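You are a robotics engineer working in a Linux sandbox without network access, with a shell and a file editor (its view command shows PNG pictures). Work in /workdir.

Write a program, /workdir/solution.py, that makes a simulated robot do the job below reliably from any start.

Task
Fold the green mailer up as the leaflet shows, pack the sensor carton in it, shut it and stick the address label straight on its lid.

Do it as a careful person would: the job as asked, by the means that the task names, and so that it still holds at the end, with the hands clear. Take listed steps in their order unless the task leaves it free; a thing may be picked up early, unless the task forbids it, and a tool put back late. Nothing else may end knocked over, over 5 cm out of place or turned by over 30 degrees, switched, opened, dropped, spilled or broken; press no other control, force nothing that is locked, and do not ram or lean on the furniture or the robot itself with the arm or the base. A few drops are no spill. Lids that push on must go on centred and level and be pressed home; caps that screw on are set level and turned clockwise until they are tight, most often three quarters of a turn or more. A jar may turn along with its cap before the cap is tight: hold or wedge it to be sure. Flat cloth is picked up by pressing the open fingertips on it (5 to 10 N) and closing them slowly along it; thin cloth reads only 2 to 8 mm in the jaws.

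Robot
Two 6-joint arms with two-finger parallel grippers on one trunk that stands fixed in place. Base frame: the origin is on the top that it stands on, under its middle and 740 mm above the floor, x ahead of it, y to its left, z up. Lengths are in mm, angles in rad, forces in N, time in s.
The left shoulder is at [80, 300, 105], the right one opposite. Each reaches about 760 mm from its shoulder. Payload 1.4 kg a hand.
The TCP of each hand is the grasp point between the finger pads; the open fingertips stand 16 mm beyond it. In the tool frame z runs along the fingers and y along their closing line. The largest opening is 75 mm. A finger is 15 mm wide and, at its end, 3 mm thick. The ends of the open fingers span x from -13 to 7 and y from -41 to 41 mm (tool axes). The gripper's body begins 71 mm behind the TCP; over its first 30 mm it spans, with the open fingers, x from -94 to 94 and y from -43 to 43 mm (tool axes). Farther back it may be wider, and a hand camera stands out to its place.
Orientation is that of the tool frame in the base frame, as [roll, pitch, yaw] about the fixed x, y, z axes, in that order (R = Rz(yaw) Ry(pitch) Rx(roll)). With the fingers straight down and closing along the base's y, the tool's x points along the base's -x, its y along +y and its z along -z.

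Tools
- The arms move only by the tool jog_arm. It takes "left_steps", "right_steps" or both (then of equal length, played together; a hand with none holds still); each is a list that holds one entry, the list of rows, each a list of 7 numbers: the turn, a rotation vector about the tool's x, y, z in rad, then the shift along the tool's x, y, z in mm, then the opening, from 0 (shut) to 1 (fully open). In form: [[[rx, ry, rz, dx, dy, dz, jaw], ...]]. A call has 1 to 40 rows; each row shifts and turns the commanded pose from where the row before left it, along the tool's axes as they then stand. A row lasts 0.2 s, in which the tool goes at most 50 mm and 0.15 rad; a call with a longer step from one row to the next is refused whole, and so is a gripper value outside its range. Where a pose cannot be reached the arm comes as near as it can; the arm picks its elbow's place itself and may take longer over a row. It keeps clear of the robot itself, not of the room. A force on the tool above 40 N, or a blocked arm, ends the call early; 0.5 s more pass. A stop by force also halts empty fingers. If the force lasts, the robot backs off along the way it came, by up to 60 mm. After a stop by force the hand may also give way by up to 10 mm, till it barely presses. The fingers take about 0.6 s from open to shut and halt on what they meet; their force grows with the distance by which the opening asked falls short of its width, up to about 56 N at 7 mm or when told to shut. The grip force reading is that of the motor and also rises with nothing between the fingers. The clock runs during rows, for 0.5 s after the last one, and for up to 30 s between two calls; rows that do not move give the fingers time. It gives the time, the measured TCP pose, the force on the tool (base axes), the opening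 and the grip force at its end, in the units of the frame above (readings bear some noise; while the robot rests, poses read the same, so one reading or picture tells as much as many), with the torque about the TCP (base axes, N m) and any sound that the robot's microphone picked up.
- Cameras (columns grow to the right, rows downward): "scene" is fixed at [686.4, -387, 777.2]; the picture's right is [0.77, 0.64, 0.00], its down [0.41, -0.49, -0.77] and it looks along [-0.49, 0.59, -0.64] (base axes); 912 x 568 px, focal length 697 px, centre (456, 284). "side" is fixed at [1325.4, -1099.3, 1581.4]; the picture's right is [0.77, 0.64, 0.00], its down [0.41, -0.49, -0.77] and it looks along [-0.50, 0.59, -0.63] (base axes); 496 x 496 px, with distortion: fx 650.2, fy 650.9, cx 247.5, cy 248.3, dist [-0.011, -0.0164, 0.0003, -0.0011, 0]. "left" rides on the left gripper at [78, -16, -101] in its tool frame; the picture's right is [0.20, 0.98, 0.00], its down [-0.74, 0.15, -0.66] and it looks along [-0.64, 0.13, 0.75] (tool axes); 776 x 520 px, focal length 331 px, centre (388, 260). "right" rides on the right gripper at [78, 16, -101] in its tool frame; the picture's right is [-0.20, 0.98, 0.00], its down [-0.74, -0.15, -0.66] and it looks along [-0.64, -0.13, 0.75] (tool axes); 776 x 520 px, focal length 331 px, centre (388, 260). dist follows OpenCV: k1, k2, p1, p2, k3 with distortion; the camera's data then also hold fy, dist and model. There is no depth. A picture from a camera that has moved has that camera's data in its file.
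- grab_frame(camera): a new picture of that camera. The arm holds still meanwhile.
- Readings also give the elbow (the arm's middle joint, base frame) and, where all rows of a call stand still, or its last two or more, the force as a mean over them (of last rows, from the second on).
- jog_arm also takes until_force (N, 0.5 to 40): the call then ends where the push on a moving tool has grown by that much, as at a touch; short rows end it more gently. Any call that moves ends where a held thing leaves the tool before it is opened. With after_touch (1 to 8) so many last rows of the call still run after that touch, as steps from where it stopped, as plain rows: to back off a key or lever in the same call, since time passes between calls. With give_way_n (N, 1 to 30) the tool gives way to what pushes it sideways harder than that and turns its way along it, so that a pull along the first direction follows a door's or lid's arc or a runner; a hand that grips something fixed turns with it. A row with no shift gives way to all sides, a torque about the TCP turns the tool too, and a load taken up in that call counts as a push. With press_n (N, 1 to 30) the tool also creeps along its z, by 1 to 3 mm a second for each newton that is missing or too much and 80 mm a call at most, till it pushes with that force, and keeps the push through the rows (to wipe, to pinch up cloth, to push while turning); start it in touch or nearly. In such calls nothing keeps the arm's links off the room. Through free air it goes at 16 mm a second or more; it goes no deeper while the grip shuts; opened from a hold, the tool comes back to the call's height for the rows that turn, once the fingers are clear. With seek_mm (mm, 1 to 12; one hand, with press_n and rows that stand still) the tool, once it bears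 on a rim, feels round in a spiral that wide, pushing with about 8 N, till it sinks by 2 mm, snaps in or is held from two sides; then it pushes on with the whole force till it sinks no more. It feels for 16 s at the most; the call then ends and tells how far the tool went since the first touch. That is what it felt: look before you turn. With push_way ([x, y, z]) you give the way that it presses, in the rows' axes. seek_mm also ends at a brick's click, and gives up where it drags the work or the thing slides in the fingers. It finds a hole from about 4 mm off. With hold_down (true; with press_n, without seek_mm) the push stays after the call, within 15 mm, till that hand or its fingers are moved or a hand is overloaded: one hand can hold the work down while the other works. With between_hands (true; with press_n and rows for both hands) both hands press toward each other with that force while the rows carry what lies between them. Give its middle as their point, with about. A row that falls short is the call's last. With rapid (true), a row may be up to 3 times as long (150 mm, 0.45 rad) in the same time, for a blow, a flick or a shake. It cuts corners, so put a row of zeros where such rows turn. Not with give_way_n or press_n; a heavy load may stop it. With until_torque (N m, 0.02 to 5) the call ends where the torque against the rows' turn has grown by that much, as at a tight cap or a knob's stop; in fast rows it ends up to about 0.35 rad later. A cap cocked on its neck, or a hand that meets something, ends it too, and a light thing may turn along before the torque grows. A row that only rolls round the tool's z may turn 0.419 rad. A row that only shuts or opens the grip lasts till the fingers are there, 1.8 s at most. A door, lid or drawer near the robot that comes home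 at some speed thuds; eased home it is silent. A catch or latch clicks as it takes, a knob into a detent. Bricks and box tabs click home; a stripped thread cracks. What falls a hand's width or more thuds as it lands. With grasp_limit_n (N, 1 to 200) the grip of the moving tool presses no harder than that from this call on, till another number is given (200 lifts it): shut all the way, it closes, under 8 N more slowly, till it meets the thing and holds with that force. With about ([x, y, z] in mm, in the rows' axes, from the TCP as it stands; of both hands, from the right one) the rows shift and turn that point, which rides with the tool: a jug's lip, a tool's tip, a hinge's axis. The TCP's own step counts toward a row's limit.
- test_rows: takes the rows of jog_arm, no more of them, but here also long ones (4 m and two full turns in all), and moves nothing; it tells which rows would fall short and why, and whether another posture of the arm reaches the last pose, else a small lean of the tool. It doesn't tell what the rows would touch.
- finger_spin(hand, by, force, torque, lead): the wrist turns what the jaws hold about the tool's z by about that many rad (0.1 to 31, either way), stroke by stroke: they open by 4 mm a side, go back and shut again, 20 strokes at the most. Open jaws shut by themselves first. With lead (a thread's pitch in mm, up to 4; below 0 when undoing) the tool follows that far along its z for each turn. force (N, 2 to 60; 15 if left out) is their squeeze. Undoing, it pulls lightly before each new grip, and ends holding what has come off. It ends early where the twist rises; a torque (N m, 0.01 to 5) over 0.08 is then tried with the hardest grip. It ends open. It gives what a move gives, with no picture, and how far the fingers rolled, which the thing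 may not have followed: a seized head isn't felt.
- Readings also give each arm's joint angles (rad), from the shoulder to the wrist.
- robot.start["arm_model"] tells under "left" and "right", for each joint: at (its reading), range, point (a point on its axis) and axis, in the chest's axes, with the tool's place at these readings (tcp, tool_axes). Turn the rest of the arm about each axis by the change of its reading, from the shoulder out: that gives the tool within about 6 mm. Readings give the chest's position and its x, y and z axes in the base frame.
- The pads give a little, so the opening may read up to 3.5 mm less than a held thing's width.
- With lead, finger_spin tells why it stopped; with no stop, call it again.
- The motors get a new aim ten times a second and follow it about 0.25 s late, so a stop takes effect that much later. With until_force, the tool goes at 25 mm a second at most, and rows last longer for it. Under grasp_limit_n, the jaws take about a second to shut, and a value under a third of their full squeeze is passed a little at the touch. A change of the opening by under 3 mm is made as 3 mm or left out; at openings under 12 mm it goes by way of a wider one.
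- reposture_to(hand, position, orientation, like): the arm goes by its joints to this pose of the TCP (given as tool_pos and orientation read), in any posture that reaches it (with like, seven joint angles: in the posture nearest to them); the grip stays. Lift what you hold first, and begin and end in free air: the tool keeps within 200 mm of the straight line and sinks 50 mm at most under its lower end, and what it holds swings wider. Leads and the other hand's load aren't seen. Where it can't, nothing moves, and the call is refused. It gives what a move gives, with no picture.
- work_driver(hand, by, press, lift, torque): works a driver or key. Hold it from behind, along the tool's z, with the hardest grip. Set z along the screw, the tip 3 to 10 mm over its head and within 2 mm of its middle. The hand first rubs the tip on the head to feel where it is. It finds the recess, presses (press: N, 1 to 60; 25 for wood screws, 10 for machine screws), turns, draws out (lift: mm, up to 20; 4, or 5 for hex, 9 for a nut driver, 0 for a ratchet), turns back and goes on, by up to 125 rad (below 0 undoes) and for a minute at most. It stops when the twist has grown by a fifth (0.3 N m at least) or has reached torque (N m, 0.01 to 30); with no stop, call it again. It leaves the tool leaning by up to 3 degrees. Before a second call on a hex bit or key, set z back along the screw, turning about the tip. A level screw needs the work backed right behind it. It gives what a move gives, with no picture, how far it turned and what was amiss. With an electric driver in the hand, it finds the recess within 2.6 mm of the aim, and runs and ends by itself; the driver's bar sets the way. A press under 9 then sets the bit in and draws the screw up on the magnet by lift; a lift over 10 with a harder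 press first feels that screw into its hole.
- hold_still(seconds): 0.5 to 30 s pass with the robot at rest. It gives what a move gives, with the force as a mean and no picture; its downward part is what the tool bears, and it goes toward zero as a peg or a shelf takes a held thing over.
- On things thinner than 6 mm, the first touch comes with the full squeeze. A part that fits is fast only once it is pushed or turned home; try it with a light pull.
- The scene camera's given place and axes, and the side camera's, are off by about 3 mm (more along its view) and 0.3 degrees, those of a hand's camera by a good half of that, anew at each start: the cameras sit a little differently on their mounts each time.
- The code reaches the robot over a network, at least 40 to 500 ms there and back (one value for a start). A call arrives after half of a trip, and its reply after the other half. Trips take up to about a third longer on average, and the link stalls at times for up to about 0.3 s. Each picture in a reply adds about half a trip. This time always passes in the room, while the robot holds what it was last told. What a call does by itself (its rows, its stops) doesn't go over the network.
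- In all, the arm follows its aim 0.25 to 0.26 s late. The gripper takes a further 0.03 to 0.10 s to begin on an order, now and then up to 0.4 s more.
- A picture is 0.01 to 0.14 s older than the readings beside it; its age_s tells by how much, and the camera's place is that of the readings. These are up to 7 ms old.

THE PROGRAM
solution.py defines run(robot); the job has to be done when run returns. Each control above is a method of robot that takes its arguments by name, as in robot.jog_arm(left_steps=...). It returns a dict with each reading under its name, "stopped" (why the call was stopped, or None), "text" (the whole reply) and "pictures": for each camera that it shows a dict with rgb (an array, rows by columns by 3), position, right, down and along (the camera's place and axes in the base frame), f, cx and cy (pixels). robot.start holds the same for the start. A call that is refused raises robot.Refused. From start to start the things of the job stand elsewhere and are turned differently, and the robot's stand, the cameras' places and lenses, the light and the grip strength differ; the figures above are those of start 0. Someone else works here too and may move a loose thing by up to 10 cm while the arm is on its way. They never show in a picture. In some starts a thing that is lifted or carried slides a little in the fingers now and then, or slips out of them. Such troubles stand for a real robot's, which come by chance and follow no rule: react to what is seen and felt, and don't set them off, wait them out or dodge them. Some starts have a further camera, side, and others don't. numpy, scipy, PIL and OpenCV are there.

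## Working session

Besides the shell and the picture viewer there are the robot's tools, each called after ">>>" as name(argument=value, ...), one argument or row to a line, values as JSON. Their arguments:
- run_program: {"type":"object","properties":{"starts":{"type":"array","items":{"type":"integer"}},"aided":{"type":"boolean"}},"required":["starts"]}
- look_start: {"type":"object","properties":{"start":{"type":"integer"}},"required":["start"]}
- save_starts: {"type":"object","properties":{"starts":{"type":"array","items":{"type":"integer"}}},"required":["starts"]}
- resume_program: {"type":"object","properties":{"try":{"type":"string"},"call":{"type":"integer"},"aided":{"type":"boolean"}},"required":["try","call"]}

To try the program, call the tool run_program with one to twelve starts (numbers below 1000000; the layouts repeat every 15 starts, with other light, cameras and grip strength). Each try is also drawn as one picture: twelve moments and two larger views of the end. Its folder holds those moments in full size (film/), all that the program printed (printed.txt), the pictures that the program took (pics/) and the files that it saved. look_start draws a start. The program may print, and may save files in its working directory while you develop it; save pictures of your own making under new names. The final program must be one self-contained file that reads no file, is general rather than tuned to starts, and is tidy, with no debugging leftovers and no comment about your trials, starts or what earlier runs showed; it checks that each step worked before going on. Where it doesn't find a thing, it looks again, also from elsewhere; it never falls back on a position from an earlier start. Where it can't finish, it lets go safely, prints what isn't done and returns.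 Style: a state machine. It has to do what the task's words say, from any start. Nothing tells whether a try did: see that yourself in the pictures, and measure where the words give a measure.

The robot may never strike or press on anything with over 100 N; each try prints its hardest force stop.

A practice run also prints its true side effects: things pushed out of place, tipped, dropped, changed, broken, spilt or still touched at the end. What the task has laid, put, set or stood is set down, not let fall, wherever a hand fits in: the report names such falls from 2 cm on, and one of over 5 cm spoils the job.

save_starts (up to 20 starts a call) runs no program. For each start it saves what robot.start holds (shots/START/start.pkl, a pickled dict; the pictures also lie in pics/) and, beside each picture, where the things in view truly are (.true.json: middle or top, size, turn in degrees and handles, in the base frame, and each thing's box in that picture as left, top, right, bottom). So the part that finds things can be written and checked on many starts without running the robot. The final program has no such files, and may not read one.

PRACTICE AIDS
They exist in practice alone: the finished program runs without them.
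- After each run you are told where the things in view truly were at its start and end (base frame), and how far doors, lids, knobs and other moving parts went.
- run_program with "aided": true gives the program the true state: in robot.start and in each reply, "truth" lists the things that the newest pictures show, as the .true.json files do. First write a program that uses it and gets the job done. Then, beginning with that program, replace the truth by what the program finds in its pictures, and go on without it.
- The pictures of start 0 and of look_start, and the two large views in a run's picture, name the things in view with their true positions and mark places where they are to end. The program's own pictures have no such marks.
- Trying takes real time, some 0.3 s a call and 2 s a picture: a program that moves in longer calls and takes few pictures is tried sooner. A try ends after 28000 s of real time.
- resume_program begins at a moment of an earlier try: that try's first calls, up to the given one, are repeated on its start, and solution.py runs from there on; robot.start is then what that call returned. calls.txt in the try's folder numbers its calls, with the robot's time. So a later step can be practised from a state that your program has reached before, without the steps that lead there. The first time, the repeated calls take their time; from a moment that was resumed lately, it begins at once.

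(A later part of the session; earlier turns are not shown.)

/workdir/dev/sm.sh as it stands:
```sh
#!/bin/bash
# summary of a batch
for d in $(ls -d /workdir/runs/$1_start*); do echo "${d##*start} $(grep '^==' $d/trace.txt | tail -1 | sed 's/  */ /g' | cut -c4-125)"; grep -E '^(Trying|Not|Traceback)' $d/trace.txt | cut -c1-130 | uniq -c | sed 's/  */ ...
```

>>> run_program(
  starts=[120,121,122,123,124,125,126,127,128,131,133,134],
  aided=true,
)

```text
start 120: the program ran to its end; ended at 1040 s after 480 calls; force stops 0; side effects: none; picture: runs/064_start120/film.png
truly, at the start (base frame, mm): green mailer middle [261.0, 243.0, 2.0], turned 127.0 degrees; sensor carton middle [125.0, -120.0, 16.0], turned 89.0 degrees; green mailer inside top [258.0, 241.0, 3.0], turned 127.0 degrees; address label middle [138.0, 550.0, 75.0], turned 89.0 degrees; green mailer front wall middle [330.0, 294.0, 2.0], turned to 0.0 degrees (shut 90.0, open 0.0); green mailer left front ear middle [395.0, 206.0, 2.0], turned to -0.0 degrees (shut 90.0, open 0.0); green mailer right front ear middle [263.0, 382.0, 2.0], turned to -0.0 degrees (shut 90.0, open 0.0); green mailer left outer wall middle [332.0, 149.0, 2.0], turned to -0.0 degrees (shut 90.0, open 0.0); green mailer left wall top middle [351.0, 123.0, 2.0], turned to 0.0 degrees (shut 90.0, open 0.0); green mailer left inner wall middle [370.0, 98.0, 2.0], turned to 0.0 degrees (shut 90.0, open 0.0); green mailer right outer wall middle [191.0, 338.0, 2.0], turned to -0.0 degrees (shut 90.0, open 0.0); green mailer back wall middle [193.0, 192.0, 2.0], turned to -0.0 degrees (shut 90.0, open 0.0); green mailer left back ear middle [260.0, 105.0, 2.0], turned to 0.0 degrees (shut 90.0,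 open 0.0); green mailer right wall top middle [172.0, 363.0, 2.0], turned to 0.0 degrees (shut 90.0, open 0.0); green mailer right inner wall middle [153.0, 389.0, 2.0], turned to 0.0 degrees (shut 90.0, open 0.0); green mailer right back ear middle [128.0, 281.0, 2.0], turned to 0.0 degrees (shut 90.0, open 0.0)
truly, at the end (base frame, mm): green mailer middle [340.0, -33.0, 2.0], turned -89.0 degrees; sensor carton middle [341.0, -30.0, 19.0], turned 92.0 degrees; green mailer inside top [344.0, -33.0, 3.0], turned -89.0 degrees; address label middle [340.0, -53.0, 59.0], turned -87.0 degrees; label feeder middle [102.0, 551.0, 38.0], turned 89.0 degrees
truly, parts that move: green mailer front wall turns from 90 (shut) to 0 (open) degrees: 0 at the start, 0 to 139.3 on the way, 89.4 at the end; green mailer left front ear turns from 90 (shut) to 0 (open) degrees: -0 at the start, -6.6 to 162.1 on the way, 89.5 at the end; green mailer right front ear turns from 90 (shut) to 0 (open) degrees: -0 at the start, -6.6 to 158.2 on the way, 89.5 at the end; green mailer left outer wall turns from 90 (shut) to 0 (open) degrees: -0 at the start, -0.1 to 90.4 on the way, 89.6 at the end; green mailer left wall top turns from 90 (shut) to 0 (open) degrees: 0 at the start, 0 to 98.1 on the way, 94.6 at the end; green mailer left inner wall turns from 90 (shut) to 0 (open) degrees: 0 at the start, 0 to 111.8 on the way, 84.6 at the end; green mailer right outer wall turns from 90 (shut) to 0 (open) degrees: -0 at the start, -0 to 90.4 on the way, 89.5 at the end; green mailer back wall turns from 90 (shut) to 0 (open) degrees: -0 at the start, -2.5 to 148.7 on the way, 91 at the end
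Trying again to press the label on: the controller broke the call off; the robot may have moved.
 Done.

start 121: the program ran to its end; ended at 1132 s after 466 calls; force stops 0; side effects: none; picture: runs/064_start121/film.png
truly, at the start (base frame, mm): green mailer middle [199.0, 242.0, 2.0], turned 103.0 degrees; sensor carton middle [136.0, -116.0, 16.0], turned 91.0 degrees; green mailer inside top [195.0, 241.0, 3.0], turned 103.0 degrees; address label middle [124.0, 554.0, 75.0], turned 91.0 degrees; green mailer front wall middle [282.0, 262.0, 2.0], turned to 0.0 degrees (shut 90.0, open 0.0); green mailer right front ear middle [256.0, 368.0, 2.0], turned to -0.0 degrees (shut 90.0, open 0.0); green mailer left front ear middle [307.0, 154.0, 2.0], turned to -0.0 degrees (shut 90.0, open 0.0); green mailer right outer wall middle [172.0, 356.0, 2.0], turned to -0.0 degrees (shut 90.0, open 0.0); green mailer left outer wall middle [226.0, 127.0, 2.0], turned to -0.0 degrees (shut 90.0, open 0.0); green mailer right wall top middle [164.0, 388.0, 2.0], turned to 0.0 degrees (shut 90.0, open 0.0); green mailer left wall top middle [234.0, 96.0, 2.0], turned to 0.0 degrees (shut 90.0, open 0.0); green mailer right inner wall middle [157.0, 418.0, 2.0], turned to 0.0 degrees (shut 90.0, open 0.0); green mailer left inner wall middle [241.0, 65.0, 2.0], turned to 0.0 degrees (shut 90.0, open 0.0); green mailer back wall middle [116.0, 222.0, 2.0], turned to -0.0 degrees (shut 90.0, open 0.0); green mailer right back ear middle [92.0, 329.0, 2.0], turned to 0.0 degrees (shut 90.0, open 0.0); green mailer left back ear middle [143.0, 115.0, 2.0], turned to 0.0 degrees (shut 90.0, open 0.0)
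truly, at the end (base frame, mm): green mailer middle [331.0, -36.0, 2.0], turned -92.0 degrees; sensor carton middle [334.0, -32.0, 19.0], turned 87.0 degrees; address label middle [327.0, -56.0, 59.0], turned -91.0 degrees; label feeder middle [88.0, 554.0, 38.0], turned 91.0 degrees; green mailer right wall top middle [328.0, -121.0, 60.0], turned to 81.2 degrees (shut 90.0, open 0.0); green mailer right front ear middle [296.0, -119.0, 30.0], turned to 89.5 degrees (shut 90.0, open 0.0)
truly, parts that move: green mailer front wall turns from 90 (shut) to 0 (open) degrees: 0 at the start, 0 to 139.7 on the way, 89.2 at the end; green mailer right front ear turns from 90 (shut) to 0 (open) degrees: -0 at the start, -6.7 to 165.5 on the way, 89.5 at the end; green mailer left front ear turns from 90 (shut) to 0 (open) degrees: -0 at the start, -6.7 to 159.2 on the way, 89.5 at the end; green mailer right outer wall turns from 90 (shut) to 0 (open) degrees: -0 at the start, -0 to 90.4 on the way, 89.6 at the end; green mailer left outer wall turns from 90 (shut) to 0 (open) degrees: -0 at the start, -0 to 90.4 on the way, 89.5 at the end; green mailer right wall top turns from 90 (shut) to 0 (open) degrees: 0 at the start, -0.1 to 98.3 on the way, 81.2 at the end; green mailer left wall top turns from 90 (shut) to 0 (open) degrees: 0 at the start, -0.1 to 98 on the way, 94.8 at the end; green mailer right inner wall turns from 90 (shut) to 0 (open) degrees: 0 at the start, -0.1 to 105.4 on the way, 98 at the end
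Done.

start 122: the program ran to its end; ended at 1047 s after 485 calls; force stops 0; side effects: none; picture: runs/064_start122/film.png
truly, at the start (base frame, mm): green mailer middle [215.0, 319.0, 2.0], turned 69.0 degrees; sensor carton middle [91.0, -84.0, 16.0], turned 90.0 degrees; green mailer inside top [212.0, 320.0, 3.0], turned 69.0 degrees; address label middle [87.0, 586.0, 75.0], turned 90.0 degrees; green mailer front wall middle [295.0, 288.0, 2.0], turned to 0.0 degrees (shut 90.0, open 0.0); green mailer right front ear middle [333.0, 391.0, 2.0], turned to -0.0 degrees (shut 90.0, open 0.0); green mailer left front ear middle [255.0, 186.0, 2.0], turned to -0.0 degrees (shut 90.0, open 0.0); green mailer right outer wall middle [257.0, 428.0, 2.0], turned to -0.0 degrees (shut 90.0, open 0.0); green mailer right wall top middle [269.0, 459.0, 2.0], turned to 0.0 degrees (shut 90.0, open 0.0); green mailer right inner wall middle [280.0, 488.0, 2.0], turned to 0.0 degrees (shut 90.0, open 0.0); green mailer left outer wall middle [174.0, 209.0, 2.0], turned to -0.0 degrees (shut 90.0, open 0.0); green mailer left wall top middle [162.0, 178.0, 2.0], turned to 0.0 degrees (shut 90.0, open 0.0); green mailer back wall middle [135.0, 349.0, 2.0], turned to -0.0 degrees (shut 90.0, open 0.0); green mailer right back ear middle [176.0, 451.0, 2.0], turned to 0.0 degrees (shut 90.0, open 0.0); green mailer left inner wall middle [151.0, 149.0, 2.0], turned to 0.0 degrees (shut 90.0, open 0.0); green mailer left back ear middle [98.0, 246.0, 2.0], turned to 0.0 degrees (shut 90.0, open 0.0)
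truly, at the end (base frame, mm): green mailer middle [293.0, -35.0, 2.0], turned -92.0 degrees; sensor carton middle [289.0, -32.0, 19.0], turned 88.0 degrees; green mailer inside top [297.0, -35.0, 3.0], turned -92.0 degrees; address label middle [292.0, -55.0, 59.0], turned -91.0 degrees; label feeder middle [51.0, 586.0, 38.0], turned 90.0 degrees; green mailer right wall top middle [290.0, -120.0, 59.0], turned to 93.8 degrees (shut 90.0, open 0.0); green mailer right front ear middle [258.0, -119.0, 30.0], turned to 89.5 degrees (shut 90.0, open 0.0); green mailer right outer wall middle [290.0, -124.0, 31.0], turned to 89.5 degrees (shut 90.0, open 0.0)
truly, parts that move: green mailer front wall turns from 90 (shut) to 0 (open) degrees: 0 at the start, 0 to 140 on the way, 89.2 at the end; green mailer right front ear turns from 90 (shut) to 0 (open) degrees: -0 at the start, -7.5 to 163.5 on the way, 89.5 at the end; green mailer left front ear turns from 90 (shut) to 0 (open) degrees: -0 at the start, -11.6 to 162.5 on the way, 89.5 at the end; green mailer right outer wall turns from 90 (shut) to 0 (open) degrees: -0 at the start, -0 to 90.4 on the way, 89.5 at the end; green mailer right wall top turns from 90 (shut) to 0 (open) degrees: 0 at the start, -0.1 to 98.3 on the way, 93.8 at the end; green mailer right inner wall turns from 90 (shut) to 0 (open) degrees: 0 at the start, 0 to 104.1 on the way, 85.5 at the end; green mailer left outer wall turns from 90 (shut) to 0 (open) degrees: -0 at the start, -0 to 90.4 on the way, 89.6 at the end; green mailer left wall top turns from 90 (shut) to 0 (open) degrees: 0 at the start, -0.1 to 98.2 on the way, 93.6 at the end
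Trying again to press the label on: the controller broke the call off; the robot may have moved.
 Done.

start 123: the program ran to its end; ended at 1130 s after 483 calls; force stops 1, the hardest at 40 N; side effects: none; picture: runs/064_start123/film.png
truly, at the start (base frame, mm): green mailer middle [219.0, 241.0, 2.0], turned 64.0 degrees; sensor carton middle [130.0, -105.0, 16.0], turned 91.0 degrees; green mailer inside top [215.0, 243.0, 3.0], turned 64.0 degrees; address label middle [112.0, 565.0, 75.0], turned 91.0 degrees; green mailer right front ear middle [343.0, 302.0, 2.0], turned to -0.0 degrees (shut 90.0, open 0.0); green mailer right outer wall middle [271.0, 346.0, 2.0], turned to -0.0 degrees (shut 90.0, open 0.0); green mailer right wall top middle [285.0, 376.0, 2.0], turned to 0.0 degrees (shut 90.0, open 0.0); green mailer front wall middle [295.0, 203.0, 2.0], turned to 0.0 degrees (shut 90.0, open 0.0); green mailer right inner wall middle [299.0, 404.0, 2.0], turned to 0.0 degrees (shut 90.0, open 0.0); green mailer right back ear middle [192.0, 377.0, 2.0], turned to 0.0 degrees (shut 90.0, open 0.0); green mailer left front ear middle [245.0, 105.0, 2.0], turned to -0.0 degrees (shut 90.0, open 0.0); green mailer back wall middle [142.0, 279.0, 2.0], turned to -0.0 degrees (shut 90.0, open 0.0); green mailer left outer wall middle [167.0, 136.0, 2.0], turned to -0.0 degrees (shut 90.0, open 0.0); green mailer right lid wing middle [109.0, 405.0, 2.0], turned to 0.0 degrees (shut 90.0, open 0.0); green mailer left wall top middle [152.0, 107.0, 2.0], turned to 0.0 degrees (shut 90.0, open 0.0); green mailer left back ear middle [94.0, 180.0, 2.0], turned to 0.0 degrees (shut 90.0, open 0.0)
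truly, at the end (base frame, mm): green mailer middle [334.0, -35.0, 2.0], turned -91.0 degrees; sensor carton middle [335.0, -35.0, 19.0], turned 89.0 degrees; address label middle [328.0, -56.0, 59.0], turned -89.0 degrees; label feeder middle [76.0, 564.0, 38.0], turned 91.0 degrees
truly, parts that move: green mailer right front ear turns from 90 (shut) to 0 (open) degrees: -0 at the start, -6.9 to 163.4 on the way, 89.5 at the end; green mailer right outer wall turns from 90 (shut) to 0 (open) degrees: -0 at the start, -0 to 90.4 on the way, 89.5 at the end; green mailer right wall top turns from 90 (shut) to 0 (open) degrees: 0 at the start, 0 to 98.4 on the way, 93.8 at the end; green mailer front wall turns from 90 (shut) to 0 (open) degrees: 0 at the start, 0 to 139.8 on the way, 89.2 at the end; green mailer right inner wall turns from 90 (shut) to 0 (open) degrees: 0 at the start, -0.1 to 111.1 on the way, 85.5 at the end; green mailer right back ear turns from 90 (shut) to 0 (open) degrees: 0 at the start, -28.1 to 151.4 on the way, 89.5 at the end; green mailer left front ear turns from 90 (shut) to 0 (open) degrees: -0 at the start, -6.9 to 161.3 on the way, 89.5 at the end; green mailer back wall turns from 90 (shut) to 0 (open) degrees: -0 at the start, -0.2 to 148.3 on the way, 91.2 at the end
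Trying again to press the label on: the controller broke the call off; the robot may have moved.
 Traceback (most recent call last):
 Traceback (most recent call last):

start 124: the program ran to its end; ended at 1028 s after 477 calls; force stops 1, the hardest at 40 N; side effects: none; picture: runs/064_start124/film.png
truly, at the start (base frame, mm): green mailer middle [223.0, 279.0, 2.0], turned 112.0 degrees; sensor carton middle [127.0, -106.0, 16.0], turned 90.0 degrees; green mailer inside top [219.0, 278.0, 3.0], turned 112.0 degrees; address label middle [119.0, 564.0, 75.0], turned 90.0 degrees; green mailer front wall middle [302.0, 311.0, 2.0], turned to 0.0 degrees (shut 90.0, open 0.0); green mailer left front ear middle [342.0, 209.0, 2.0], turned to -0.0 degrees (shut 90.0, open 0.0); green mailer right front ear middle [260.0, 413.0, 2.0], turned to -0.0 degrees (shut 90.0, open 0.0); green mailer left outer wall middle [267.0, 171.0, 2.0], turned to -0.0 degrees (shut 90.0, open 0.0); green mailer left wall top middle [279.0, 141.0, 2.0], turned to 0.0 degrees (shut 90.0, open 0.0); green mailer left inner wall middle [291.0, 111.0, 2.0], turned to 0.0 degrees (shut 90.0, open 0.0); green mailer right outer wall middle [179.0, 388.0, 2.0], turned to -0.0 degrees (shut 90.0, open 0.0); green mailer back wall middle [144.0, 247.0, 2.0], turned to -0.0 degrees (shut 90.0, open 0.0); green mailer left back ear middle [186.0, 146.0, 2.0], turned to 0.0 degrees (shut 90.0, open 0.0); green mailer right wall top middle [167.0, 418.0, 2.0], turned to 0.0 degrees (shut 90.0, open 0.0); green mailer right inner wall middle [155.0, 448.0, 2.0], turned to 0.0 degrees (shut 90.0, open 0.0); green mailer right back ear middle [104.0, 350.0, 2.0], turned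 to 0.0 degrees (shut 90.0, open 0.0)
truly, at the end (base frame, mm): green mailer middle [342.0, -36.0, 2.0], turned -92.0 degrees; sensor carton middle [349.0, -35.0, 19.0], turned 87.0 degrees; address label middle [335.0, -57.0, 59.0], turned -91.0 degrees; label feeder middle [83.0, 564.0, 38.0], turned 90.0 degrees
truly, parts that move: green mailer front wall turns from 90 (shut) to 0 (open) degrees: 0 at the start, 0 to 139.7 on the way, 89.2 at the end; green mailer left front ear turns from 90 (shut) to 0 (open) degrees: -0 at the start, -6.8 to 154.6 on the way, 89.5 at the end; green mailer right front ear turns from 90 (shut) to 0 (open) degrees: -0 at the start, -6.8 to 164.3 on the way, 89.5 at the end; green mailer left outer wall turns from 90 (shut) to 0 (open) degrees: -0 at the start, -0 to 90.4 on the way, 89.5 at the end; green mailer left wall top turns from 90 (shut) to 0 (open) degrees: 0 at the start, 0 to 98.2 on the way, 93.7 at the end; green mailer left inner wall turns from 90 (shut) to 0 (open) degrees: 0 at the start, 0 to 110.1 on the way, 85.7 at the end; green mailer right outer wall turns from 90 (shut) to 0 (open) degrees: -0 at the start, -0 to 90.4 on the way, 89.5 at the end; green mailer back wall turns from 90 (shut) to 0 (open) degrees: -0 at the start, -0.8 to 148.4 on the way, 91.2 at the end
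Done.

start 125: the program ran to its end; ended at 1024 s after 468 calls; force stops 0; side effects: none; picture: runs/064_start125/film.png
truly, at the start (base frame, mm): green mailer middle [305.0, 215.0, 2.0], turned 90.0 degrees; sensor carton middle [142.0, -128.0, 16.0], turned 90.0 degrees; green mailer inside top [301.0, 215.0, 3.0], turned 90.0 degrees; address label middle [141.0, 542.0, 75.0], turned 90.0 degrees; green mailer right front ear middle [389.0, 325.0, 2.0], turned to -0.0 degrees (shut 90.0, open 0.0); green mailer front wall middle [390.0, 215.0, 2.0], turned to -0.0 degrees (shut 90.0, open 0.0); green mailer right outer wall middle [305.0, 333.0, 2.0], turned to -0.0 degrees (shut 90.0, open 0.0); green mailer right wall top middle [305.0, 365.0, 2.0], turned to 0.0 degrees (shut 90.0, open 0.0); green mailer right inner wall middle [305.0, 397.0, 2.0], turned to 0.0 degrees (shut 90.0, open 0.0); green mailer right back ear middle [221.0, 325.0, 2.0], turned to 0.0 degrees (shut 90.0, open 0.0); green mailer left front ear middle [389.0, 105.0, 2.0], turned to -0.0 degrees (shut 90.0, open 0.0); green mailer back wall middle [219.0, 215.0, 2.0], turned to -0.0 degrees (shut 90.0, open 0.0); green mailer left outer wall middle [305.0, 98.0, 2.0], turned to -0.0 degrees (shut 90.0, open 0.0); green mailer left wall top middle [305.0, 65.0, 2.0], turned to 0.0 degrees (shut 90.0, open 0.0); green mailer left back ear middle [221.0, 105.0, 2.0], turned to 0.0 degrees (shut 90.0, open 0.0); green mailer right lid wing middle [134.0, 313.0, 2.0], turned to 0.0 degrees (shut 90.0, open 0.0)
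truly, at the end (base frame, mm): green mailer middle [333.0, -34.0, 2.0], turned -93.0 degrees; sensor carton middle [337.0, -34.0, 19.0], turned 87.0 degrees; green mailer inside top [337.0, -34.0, 3.0], turned -93.0 degrees; address label middle [329.0, -52.0, 59.0], turned -93.0 degrees; label feeder middle [105.0, 542.0, 38.0], turned 90.0 degrees
truly, parts that move: green mailer right front ear turns from 90 (shut) to 0 (open) degrees: -0 at the start, -6.7 to 165.4 on the way, 89.5 at the end; green mailer front wall turns from 90 (shut) to 0 (open) degrees: -0 at the start, -0 to 139.5 on the way, 89.4 at the end; green mailer right outer wall turns from 90 (shut) to 0 (open) degrees: -0 at the start, -0 to 90.4 on the way, 89.5 at the end; green mailer right wall top turns from 90 (shut) to 0 (open) degrees: 0 at the start, 0 to 98.4 on the way, 93.8 at the end; green mailer right inner wall turns from 90 (shut) to 0 (open) degrees: 0 at the start, 0 to 111.1 on the way, 85.5 at the end; green mailer right back ear turns from 90 (shut) to 0 (open) degrees: 0 at the start, -28 to 151.3 on the way, 89.5 at the end; green mailer left front ear turns from 90 (shut) to 0 (open) degrees: -0 at the start, -6.7 to 161.4 on the way, 89.5 at the end; green mailer back wall turns from 90 (shut) to 0 (open) degrees: -0 at the start, -1.3 to 148.3 on the way, 91.1 at the end
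Done.

start 126: the program ran to its end; ended at 1054 s after 470 calls; force stops 0; side effects: none; picture: runs/064_start126/film.png
truly, at the start (base frame, mm): green mailer middle [209.0, 215.0, 2.0], turned 98.0 degrees; sensor carton middle [138.0, -123.0, 16.0], turned 91.0 degrees; green mailer inside top [205.0, 214.0, 3.0], turned 98.0 degrees; address label middle [119.0, 547.0, 75.0], turned 91.0 degrees; green mailer front wall middle [294.0, 227.0, 2.0], turned to 0.0 degrees (shut 90.0, open 0.0); green mailer right front ear middle [277.0, 335.0, 2.0], turned to -0.0 degrees (shut 90.0, open 0.0); green mailer left front ear middle [308.0, 118.0, 2.0], turned to -0.0 degrees (shut 90.0, open 0.0); green mailer right outer wall middle [193.0, 331.0, 2.0], turned to -0.0 degrees (shut 90.0, open 0.0); green mailer right wall top middle [188.0, 363.0, 2.0], turned to 0.0 degrees (shut 90.0, open 0.0); green mailer right inner wall middle [183.0, 395.0, 2.0], turned to 0.0 degrees (shut 90.0, open 0.0); green mailer left outer wall middle [226.0, 98.0, 2.0], turned to -0.0 degrees (shut 90.0, open 0.0); green mailer left wall top middle [230.0, 66.0, 2.0], turned to 0.0 degrees (shut 90.0, open 0.0); green mailer right back ear middle [110.0, 311.0, 2.0], turned to 0.0 degrees (shut 90.0, open 0.0); green mailer back wall middle [124.0, 203.0, 2.0], turned to -0.0 degrees (shut 90.0, open 0.0); green mailer left inner wall middle [235.0, 35.0, 2.0], turned to 0.0 degrees (shut 90.0, open 0.0); green mailer left back ear middle [141.0, 94.0, 2.0], turned to 0.0 degrees (shut 90.0, open 0.0)
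truly, at the end (base frame, mm): green mailer middle [332.0, -31.0, 2.0], turned -90.0 degrees; sensor carton middle [334.0, -31.0, 19.0], turned 90.0 degrees; address label middle [332.0, -52.0, 59.0], turned -90.0 degrees; label feeder middle [83.0, 546.0, 38.0], turned 91.0 degrees
truly, parts that move: green mailer front wall turns from 90 (shut) to 0 (open) degrees: 0 at the start, 0 to 138.9 on the way, 89.4 at the end; green mailer right front ear turns from 90 (shut) to 0 (open) degrees: -0 at the start, -6 to 163.9 on the way, 89.5 at the end; green mailer left front ear turns from 90 (shut) to 0 (open) degrees: -0 at the start, -6 to 159.8 on the way, 89.5 at the end; green mailer right outer wall turns from 90 (shut) to 0 (open) degrees: -0 at the start, -0 to 90.4 on the way, 89.5 at the end; green mailer right wall top turns from 90 (shut) to 0 (open) degrees: 0 at the start, -0.1 to 98.4 on the way, 93.7 at the end; green mailer right inner wall turns from 90 (shut) to 0 (open) degrees: 0 at the start, -0.1 to 111.2 on the way, 85.6 at the end; green mailer left outer wall turns from 90 (shut) to 0 (open) degrees: -0 at the start, -0 to 90.4 on the way, 89.5 at the end; green mailer left wall top turns from 90 (shut) to 0 (open) degrees: 0 at the start, -0.1 to 98.1 on the way, 93.5 at the end
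Done.

start 127: the program ran to its end; ended at 1011 s after 444 calls; force stops 0; side effects: none; picture: runs/064_start127/film.png
truly, at the start (base frame, mm): green mailer middle [259.0, 301.0, 2.0], turned 81.0 degrees; sensor carton middle [145.0, -125.0, 16.0], turned 91.0 degrees; green mailer inside top [255.0, 301.0, 3.0], turned 81.0 degrees; address label middle [127.0, 544.0, 75.0], turned 91.0 degrees; green mailer front wall middle [343.0, 287.0, 2.0], turned to 0.0 degrees (shut 90.0, open 0.0); green mailer right front ear middle [359.0, 396.0, 2.0], turned to -0.0 degrees (shut 90.0, open 0.0); green mailer left front ear middle [325.0, 179.0, 2.0], turned to -0.0 degrees (shut 90.0, open 0.0); green mailer right outer wall middle [277.0, 417.0, 2.0], turned to -0.0 degrees (shut 90.0, open 0.0); green mailer right wall top middle [282.0, 449.0, 2.0], turned to 0.0 degrees (shut 90.0, open 0.0); green mailer left outer wall middle [240.0, 184.0, 2.0], turned to -0.0 degrees (shut 90.0, open 0.0); green mailer right inner wall middle [287.0, 480.0, 2.0], turned to 0.0 degrees (shut 90.0, open 0.0); green mailer left wall top middle [235.0, 152.0, 2.0], turned to 0.0 degrees (shut 90.0, open 0.0); green mailer back wall middle [174.0, 314.0, 2.0], turned to -0.0 degrees (shut 90.0, open 0.0); green mailer right back ear middle [193.0, 422.0, 2.0], turned to 0.0 degrees (shut 90.0, open 0.0); green mailer left inner wall middle [230.0, 121.0, 2.0], turned to 0.0 degrees (shut 90.0, open 0.0); green mailer left back ear middle [158.0, 205.0, 2.0], turned to 0.0 degrees (shut 90.0, open 0.0)
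truly, at the end (base frame, mm): green mailer middle [324.0, -32.0, 2.0], turned -90.0 degrees; sensor carton middle [332.0, -32.0, 19.0], turned 89.0 degrees; address label middle [323.0, -52.0, 59.0], turned -89.0 degrees; label feeder middle [92.0, 544.0, 38.0], turned 91.0 degrees
truly, parts that move: green mailer front wall turns from 90 (shut) to 0 (open) degrees: 0 at the start, 0 to 139.6 on the way, 89.2 at the end; green mailer right front ear turns from 90 (shut) to 0 (open) degrees: -0 at the start, -6.7 to 164.1 on the way, 89.5 at the end; green mailer left front ear turns from 90 (shut) to 0 (open) degrees: -0 at the start, -6.7 to 162.5 on the way, 89.5 at the end; green mailer right outer wall turns from 90 (shut) to 0 (open) degrees: -0 at the start, -0 to 90.4 on the way, 89.5 at the end; green mailer right wall top turns from 90 (shut) to 0 (open) degrees: 0 at the start, 0 to 98.3 on the way, 93.7 at the end; green mailer left outer wall turns from 90 (shut) to 0 (open) degrees: -0 at the start, -0 to 90.4 on the way, 89.5 at the end; green mailer right inner wall turns from 90 (shut) to 0 (open) degrees: 0 at the start, 0 to 107.7 on the way, 85.6 at the end; green mailer left wall top turns from 90 (shut) to 0 (open) degrees: 0 at the start, 0 to 98.4 on the way, 94.7 at the end
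Done.

start 128: the program ran to its end; ended at 1138 s after 460 calls; force stops 0; side effects: none; picture: runs/064_start128/film.png
truly, at the start (base frame, mm): green mailer middle [192.0, 220.0, 2.0], turned 81.0 degrees; sensor carton middle [122.0, -114.0, 16.0], turned 89.0 degrees; green mailer inside top [188.0, 221.0, 3.0], turned 81.0 degrees; address label middle [130.0, 556.0, 75.0], turned 89.0 degrees; green mailer right front ear middle [292.0, 316.0, 2.0], turned to -0.0 degrees (shut 90.0, open 0.0); green mailer front wall middle [276.0, 207.0, 2.0], turned to 0.0 degrees (shut 90.0, open 0.0); green mailer right outer wall middle [210.0, 337.0, 2.0], turned to -0.0 degrees (shut 90.0, open 0.0); green mailer right wall top middle [214.0, 369.0, 2.0], turned to 0.0 degrees (shut 90.0, open 0.0); green mailer right inner wall middle [219.0, 400.0, 2.0], turned to 0.0 degrees (shut 90.0, open 0.0); green mailer left front ear middle [258.0, 99.0, 2.0], turned to -0.0 degrees (shut 90.0, open 0.0); green mailer right back ear middle [125.0, 342.0, 2.0], turned to 0.0 degrees (shut 90.0, open 0.0); green mailer left outer wall middle [174.0, 104.0, 2.0], turned to -0.0 degrees (shut 90.0, open 0.0); green mailer back wall middle [107.0, 233.0, 2.0], turned to -0.0 degrees (shut 90.0, open 0.0); green mailer left wall top middle [169.0, 72.0, 2.0], turned to 0.0 degrees (shut 90.0, open 0.0); green mailer left inner wall middle [164.0, 41.0, 2.0], turned to 0.0 degrees (shut 90.0, open 0.0); green mailer left back ear middle [92.0, 125.0, 2.0], turned to 0.0 degrees (shut 90.0, open 0.0)
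truly, at the end (base frame, mm): green mailer middle [336.0, -32.0, 2.0], turned -90.0 degrees; sensor carton middle [341.0, -24.0, 19.0], turned 90.0 degrees; address label middle [335.0, -52.0, 59.0], turned -89.0 degrees; label feeder middle [94.0, 556.0, 38.0], turned 89.0 degrees
truly, parts that move: green mailer right front ear turns from 90 (shut) to 0 (open) degrees: -0 at the start, -6.7 to 160.7 on the way, 89.5 at the end; green mailer front wall turns from 90 (shut) to 0 (open) degrees: 0 at the start, 0 to 139.5 on the way, 89.4 at the end; green mailer right outer wall turns from 90 (shut) to 0 (open) degrees: -0 at the start, -0 to 90.4 on the way, 89.6 at the end; green mailer right wall top turns from 90 (shut) to 0 (open) degrees: 0 at the start, -0.1 to 98.2 on the way, 82.2 at the end; green mailer right inner wall turns from 90 (shut) to 0 (open) degrees: 0 at the start, 0 to 110.9 on the way, 97 at the end; green mailer left front ear turns from 90 (shut) to 0 (open) degrees: -0 at the start, -6.7 to 163.2 on the way, 89.5 at the end; green mailer right back ear turns from 90 (shut) to 0 (open) degrees: 0 at the start, -27.8 to 151 on the way, 89.5 at the end; green mailer left outer wall turns from 90 (shut) to 0 (open) degrees: -0 at the start, -0 to 90.4 on the way, 89.5 at the end
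Done.

start 131: the program ran to its end; ended at 1077 s after 505 calls; force stops 0; side effects: none; picture: runs/064_start131/film.png
truly, at the start (base frame, mm): green mailer middle [216.0, 303.0, 2.0], turned 111.0 degrees; sensor carton middle [114.0, -47.0, 16.0], turned 79.0 degrees; green mailer inside top [212.0, 301.0, 3.0], turned 111.0 degrees; address label middle [84.0, 590.0, 75.0], turned 89.0 degrees; green mailer left front ear middle [333.0, 230.0, 2.0], turned to -0.0 degrees (shut 90.0, open 0.0); green mailer front wall middle [295.0, 333.0, 2.0], turned to 0.0 degrees (shut 90.0, open 0.0); green mailer left outer wall middle [257.0, 193.0, 2.0], turned to -0.0 degrees (shut 90.0, open 0.0); green mailer left wall top middle [269.0, 163.0, 2.0], turned to 0.0 degrees (shut 90.0, open 0.0); green mailer right front ear middle [255.0, 435.0, 2.0], turned to -0.0 degrees (shut 90.0, open 0.0); green mailer left inner wall middle [280.0, 133.0, 2.0], turned to 0.0 degrees (shut 90.0, open 0.0); green mailer right outer wall middle [174.0, 413.0, 2.0], turned to -0.0 degrees (shut 90.0, open 0.0); green mailer left back ear middle [176.0, 170.0, 2.0], turned to 0.0 degrees (shut 90.0, open 0.0); green mailer back wall middle [136.0, 272.0, 2.0], turned to -0.0 degrees (shut 90.0, open 0.0); green mailer right wall top middle [162.0, 443.0, 2.0], turned to 0.0 degrees (shut 90.0, open 0.0); green mailer right inner wall middle [151.0, 473.0, 2.0], turned to 0.0 degrees (shut 90.0, open 0.0); green mailer right back ear middle [98.0, 375.0, 2.0], turned to 0.0 degrees (shut 90.0, open 0.0)
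truly, at the end (base frame, mm): green mailer middle [299.0, -35.0, 2.0], turned -92.0 degrees; sensor carton middle [305.0, -36.0, 19.0], turned 89.0 degrees; address label middle [295.0, -57.0, 59.0], turned -90.0 degrees; green mailer lid middle [300.0, -35.0, 57.0], turned to 91.1 degrees (shut 90.0, open 0.0); green mailer right wall top middle [297.0, -120.0, 59.0], turned to 93.8 degrees (shut 90.0, open 0.0); green mailer right lid wing middle [298.0, -112.0, 36.0], turned to 88.9 degrees (shut 90.0, open 0.0); green mailer right inner wall middle [297.0, -116.0, 31.0], turned to 85.5 degrees (shut 90.0, open 0.0); green mailer right outer wall middle [297.0, -123.0, 31.0], turned to 89.5 degrees (shut 90.0, open 0.0); green mailer right back ear middle [328.0, -121.0, 29.0], turned to 89.5 degrees (shut 90.0, open 0.0); green mailer back wall middle [355.0, -36.0, 31.0], turned to 91.3 degrees (shut 90.0, open 0.0); green mailer right front ear middle [265.0, -119.0, 30.0], turned to 89.5 degrees (shut 90.0, open 0.0); green mailer tuck flap middle [246.0, -33.0, 29.0], turned to 90.0 degrees (shut 90.0, open 0.0); green mailer front wall middle [242.0, -33.0, 30.0], turned to 89.2 degrees (shut 90.0, open 0.0); green mailer left wall top middle [302.0, 50.0, 59.0], turned to 94.8 degrees (shut 90.0, open 0.0); green mailer left lid wing middle [302.0, 43.0, 36.0], turned to 88.7 degrees (shut 90.0, open 0.0); green mailer left inner wall middle [302.0, 47.0, 30.0], turned to 84.7 degrees (shut 90.0, open 0.0)
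truly, parts that move: green mailer left front ear turns from 90 (shut) to 0 (open) degrees: -0 at the start, -7.1 to 160.9 on the way, 89.5 at the end; green mailer front wall turns from 90 (shut) to 0 (open) degrees: 0 at the start, 0 to 139.9 on the way, 89.2 at the end; green mailer left outer wall turns from 90 (shut) to 0 (open) degrees: -0 at the start, -0 to 90.4 on the way, 89.6 at the end; green mailer left wall top turns from 90 (shut) to 0 (open) degrees: 0 at the start, 0 to 98 on the way, 94.8 at the end; green mailer right front ear turns from 90 (shut) to 0 (open) degrees: -0 at the start, -7.1 to 160.7 on the way, 89.5 at the end; green mailer left inner wall turns from 90 (shut) to 0 (open) degrees: 0 at the start, 0 to 112.3 on the way, 84.7 at the end; green mailer right outer wall turns from 90 (shut) to 0 (open) degrees: -0 at the start, -0.1 to 90.4 on the way, 89.5 at the end; green mailer left back ear turns from 90 (shut) to 0 (open) degrees: 0 at the start, -13.9 to 156.2 on the way, 89.5 at the end
Trying again to roll the side walls over and click them home: the fingers missed a panel.
 Trying again to press the label on: the controller broke the call off; the robot may have moved.
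 Traceback (most recent call last):
 Traceback (most recent call last):

start 133: the program ran to its end; ended at 1080 s after 505 calls; force stops 1, the hardest at 40 N; side effects: none; picture: runs/064_start133/film.png
truly, at the start (base frame, mm): green mailer middle [262.0, 288.0, 2.0], turned 68.0 degrees; sensor carton middle [134.0, -110.0, 16.0], turned 90.0 degrees; green mailer inside top [258.0, 289.0, 3.0], turned 68.0 degrees; address label middle [129.0, 560.0, 75.0], turned 90.0 degrees; green mailer right front ear middle [382.0, 357.0, 2.0], turned to -0.0 degrees (shut 90.0, open 0.0); green mailer front wall middle [341.0, 255.0, 2.0], turned to 0.0 degrees (shut 90.0, open 0.0); green mailer right outer wall middle [307.0, 396.0, 2.0], turned to -0.0 degrees (shut 90.0, open 0.0); green mailer right wall top middle [319.0, 426.0, 2.0], turned to 0.0 degrees (shut 90.0, open 0.0); green mailer right inner wall middle [331.0, 456.0, 2.0], turned to 0.0 degrees (shut 90.0, open 0.0); green mailer left front ear middle [298.0, 154.0, 2.0], turned to -0.0 degrees (shut 90.0, open 0.0); green mailer right back ear middle [226.0, 421.0, 2.0], turned to 0.0 degrees (shut 90.0, open 0.0); green mailer left outer wall middle [217.0, 179.0, 2.0], turned to -0.0 degrees (shut 90.0, open 0.0); green mailer back wall middle [183.0, 321.0, 2.0], turned to -0.0 degrees (shut 90.0, open 0.0); green mailer left wall top middle [205.0, 149.0, 2.0], turned to 0.0 degrees (shut 90.0, open 0.0); green mailer left back ear middle [142.0, 218.0, 2.0], turned to 0.0 degrees (shut 90.0, open 0.0); green mailer left inner wall middle [193.0, 120.0, 2.0], turned to 0.0 degrees (shut 90.0, open 0.0)
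truly, at the end (base frame, mm): green mailer middle [333.0, -35.0, 2.0], turned -91.0 degrees; sensor carton middle [333.0, -35.0, 19.0], turned 90.0 degrees; green mailer inside top [337.0, -35.0, 3.0], turned -91.0 degrees; address label middle [333.0, -54.0, 59.0], turned -90.0 degrees; label feeder middle [93.0, 560.0, 38.0], turned 90.0 degrees
truly, parts that move: green mailer right front ear turns from 90 (shut) to 0 (open) degrees: -0 at the start, -7.5 to 161.5 on the way, 89.5 at the end; green mailer front wall turns from 90 (shut) to 0 (open) degrees: 0 at the start, 0 to 140 on the way, 89.4 at the end; green mailer right outer wall turns from 90 (shut) to 0 (open) degrees: -0 at the start, -0 to 90.2 on the way, 89.5 at the end; green mailer right wall top turns from 90 (shut) to 0 (open) degrees: 0 at the start, 0 to 98.3 on the way, 93.7 at the end; green mailer right inner wall turns from 90 (shut) to 0 (open) degrees: 0 at the start, 0 to 106.6 on the way, 85.6 at the end; green mailer left front ear turns from 90 (shut) to 0 (open) degrees: -0 at the start, -7.5 to 162.8 on the way, 89.5 at the end; green mailer right back ear turns from 90 (shut) to 0 (open) degrees: 0 at the start, -28.4 to 147.8 on the way, 89.5 at the end; green mailer left outer wall turns from 90 (shut) to 0 (open) degrees: -0 at the start, -0.1 to 90.4 on the way, 89.5 at the end
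Trying again to pack the carton: the carton is not where it was.
 Done.

start 134: the program ran to its end; ended at 1036 s after 487 calls; force stops 0; side effects: none; picture: runs/064_start134/film.png
truly, at the start (base frame, mm): green mailer middle [241.0, 208.0, 2.0], turned 58.0 degrees; sensor carton middle [125.0, -127.0, 16.0], turned 89.0 degrees; green mailer inside top [237.0, 210.0, 3.0], turned 58.0 degrees; address label middle [131.0, 543.0, 75.0], turned 89.0 degrees; green mailer right front ear middle [370.0, 257.0, 2.0], turned to -0.0 degrees (shut 90.0, open 0.0); green mailer right wall top middle [320.0, 335.0, 2.0], turned to 0.0 degrees (shut 90.0, open 0.0); green mailer right inner wall middle [337.0, 362.0, 2.0], turned to 0.0 degrees (shut 90.0, open 0.0); green mailer right outer wall middle [303.0, 308.0, 2.0], turned to -0.0 degrees (shut 90.0, open 0.0); green mailer front wall middle [313.0, 163.0, 2.0], turned to 0.0 degrees (shut 90.0, open 0.0); green mailer right back ear middle [227.0, 346.0, 2.0], turned to 0.0 degrees (shut 90.0, open 0.0); green mailer back wall middle [168.0, 253.0, 2.0], turned to -0.0 degrees (shut 90.0, open 0.0); green mailer right lid wing middle [148.0, 382.0, 2.0], turned to 0.0 degrees (shut 90.0, open 0.0); green mailer left front ear middle [254.0, 70.0, 2.0], turned to -0.0 degrees (shut 90.0, open 0.0); green mailer left outer wall middle [178.0, 108.0, 2.0], turned to -0.0 degrees (shut 90.0, open 0.0); green mailer lid middle [97.0, 298.0, 2.0], turned to -0.0 degrees (shut 90.0, open 0.0); green mailer left back ear middle [111.0, 159.0, 2.0], turned to 0.0 degrees (shut 90.0, open 0.0)
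truly, at the end (base frame, mm): green mailer middle [341.0, -33.0, 2.0], turned -89.0 degrees; sensor carton middle [348.0, -31.0, 19.0], turned 91.0 degrees; green mailer inside top [345.0, -33.0, 3.0], turned -89.0 degrees; address label middle [337.0, -56.0, 59.0], turned -87.0 degrees; label feeder middle [95.0, 544.0, 38.0], turned 89.0 degrees
truly, parts that move: green mailer right front ear turns from 90 (shut) to 0 (open) degrees: -0 at the start, -8.6 to 162.5 on the way, 89.5 at the end; green mailer right wall top turns from 90 (shut) to 0 (open) degrees: 0 at the start, 0 to 98.3 on the way, 87.4 at the end; green mailer right inner wall turns from 90 (shut) to 0 (open) degrees: 0 at the start, 0 to 110.2 on the way, 91.8 at the end; green mailer right outer wall turns from 90 (shut) to 0 (open) degrees: -0 at the start, -0 to 90.4 on the way, 89.5 at the end; green mailer front wall turns from 90 (shut) to 0 (open) degrees: 0 at the start, 0 to 140.6 on the way, 89.3 at the end; green mailer right back ear turns from 90 (shut) to 0 (open) degrees: 0 at the start, -32.4 to 151.6 on the way, 89.5 at the end; green mailer back wall turns from 90 (shut) to 0 (open) degrees: -0 at the start, -2 to 149.5 on the way, 91.1 at the end; green mailer right lid wing turns from 90 (shut) to 0 (open) degrees: 0 at the start, -31.9 to 143.1 on the way, 88.9 at the end
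Done.
```

```bash
cd /workdir/dev; ./sm.sh 064
```

```text
120 clear_hands call 478 t 1036 cpu 123 carton [-1.1 -3. 19. ] yaw -89 tilt 0 z [3.0, 35.0] label [ 0.3 20. 59. ] yaw 92 tilt 
 1 Trying again to press the label on: the controller broke the call off; the robot may have moved.
121 clear_hands call 465 t 1126 cpu 109 carton [-2.9 -4.1 19. ] yaw -91 tilt 0 z [3.0, 35.0] label [ 3.3 20.1 59. ] yaw 91 til
122 clear_hands call 483 t 1042 cpu 109 carton [ 4.1 -2.9 19. ] yaw -90 tilt 0 z [3.0, 35.0] label [ 0.3 20. 59. ] yaw 91 tilt
 1 Trying again to press the label on: the controller broke the call off; the robot may have moved.
123 press_label call 479 t 1116 cpu 111 label [ 5.6 21.1 59. ] yaw 92 tilt 2 z [57.0, 61.0]
 1 Trying again to press the label on: the controller broke the call off; the robot may have moved.
 2 Traceback (most recent call last):
124 clear_hands call 476 t 1023 cpu 102 carton [-7. -1.2 19. ] yaw -91 tilt 0 z [3.0, 35.0] label [ 6.3 21.2 59. ] yaw 91 tilt
125 clear_hands call 467 t 1020 cpu 107 carton [-4. -0.2 19. ] yaw -90 tilt 0 z [3.0, 35.0] label [ 3.1 18.2 59. ] yaw 90 tilt
126 clear_hands call 469 t 1048 cpu 111 carton [-2. 0. 19.] yaw -90 tilt 0 z [3.0, 35.0] label [ 0. 21. 59.] yaw 90 tilt 2 z [
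127 clear_hands call 443 t 1005 cpu 96 carton [-8. 0. 19.] yaw -91 tilt 0 z [3.0, 35.0] label [ 1. 20. 59.] yaw 91 tilt 2 z [5
128 clear_hands call 459 t 1132 cpu 101 carton [-5. -8. 19.] yaw -90 tilt 0 z [3.0, 35.0] label [ 1. 20. 59.] yaw 91 tilt 2 z 
131 press_label call 499 t 1057 cpu 113 label [ 3.2 22.1 59. ] yaw 92 tilt 2 z [57.0, 61.0]
 1 Trying again to roll the side walls over and click them home: the fingers missed a panel.
 1 Trying again to press the label on: the controller broke the call off; the robot may have moved.
 2 Traceback (most recent call last):
133 clear_hands call 504 t 1074 cpu 119 carton [ 0. -0. 19.] yaw -89 tilt 0 z [3.0, 35.0] label [-0.3 19. 59. ] yaw 91 tilt 2 
 1 Trying again to pack the carton: the carton is not where it was.
134 clear_hands call 486 t 1031 cpu 97 carton [-7. -1.9 19. ] yaw -90 tilt 0 z [3.0, 35.0] label [ 4.4 22.9 59. ] yaw 92 tilt 
```

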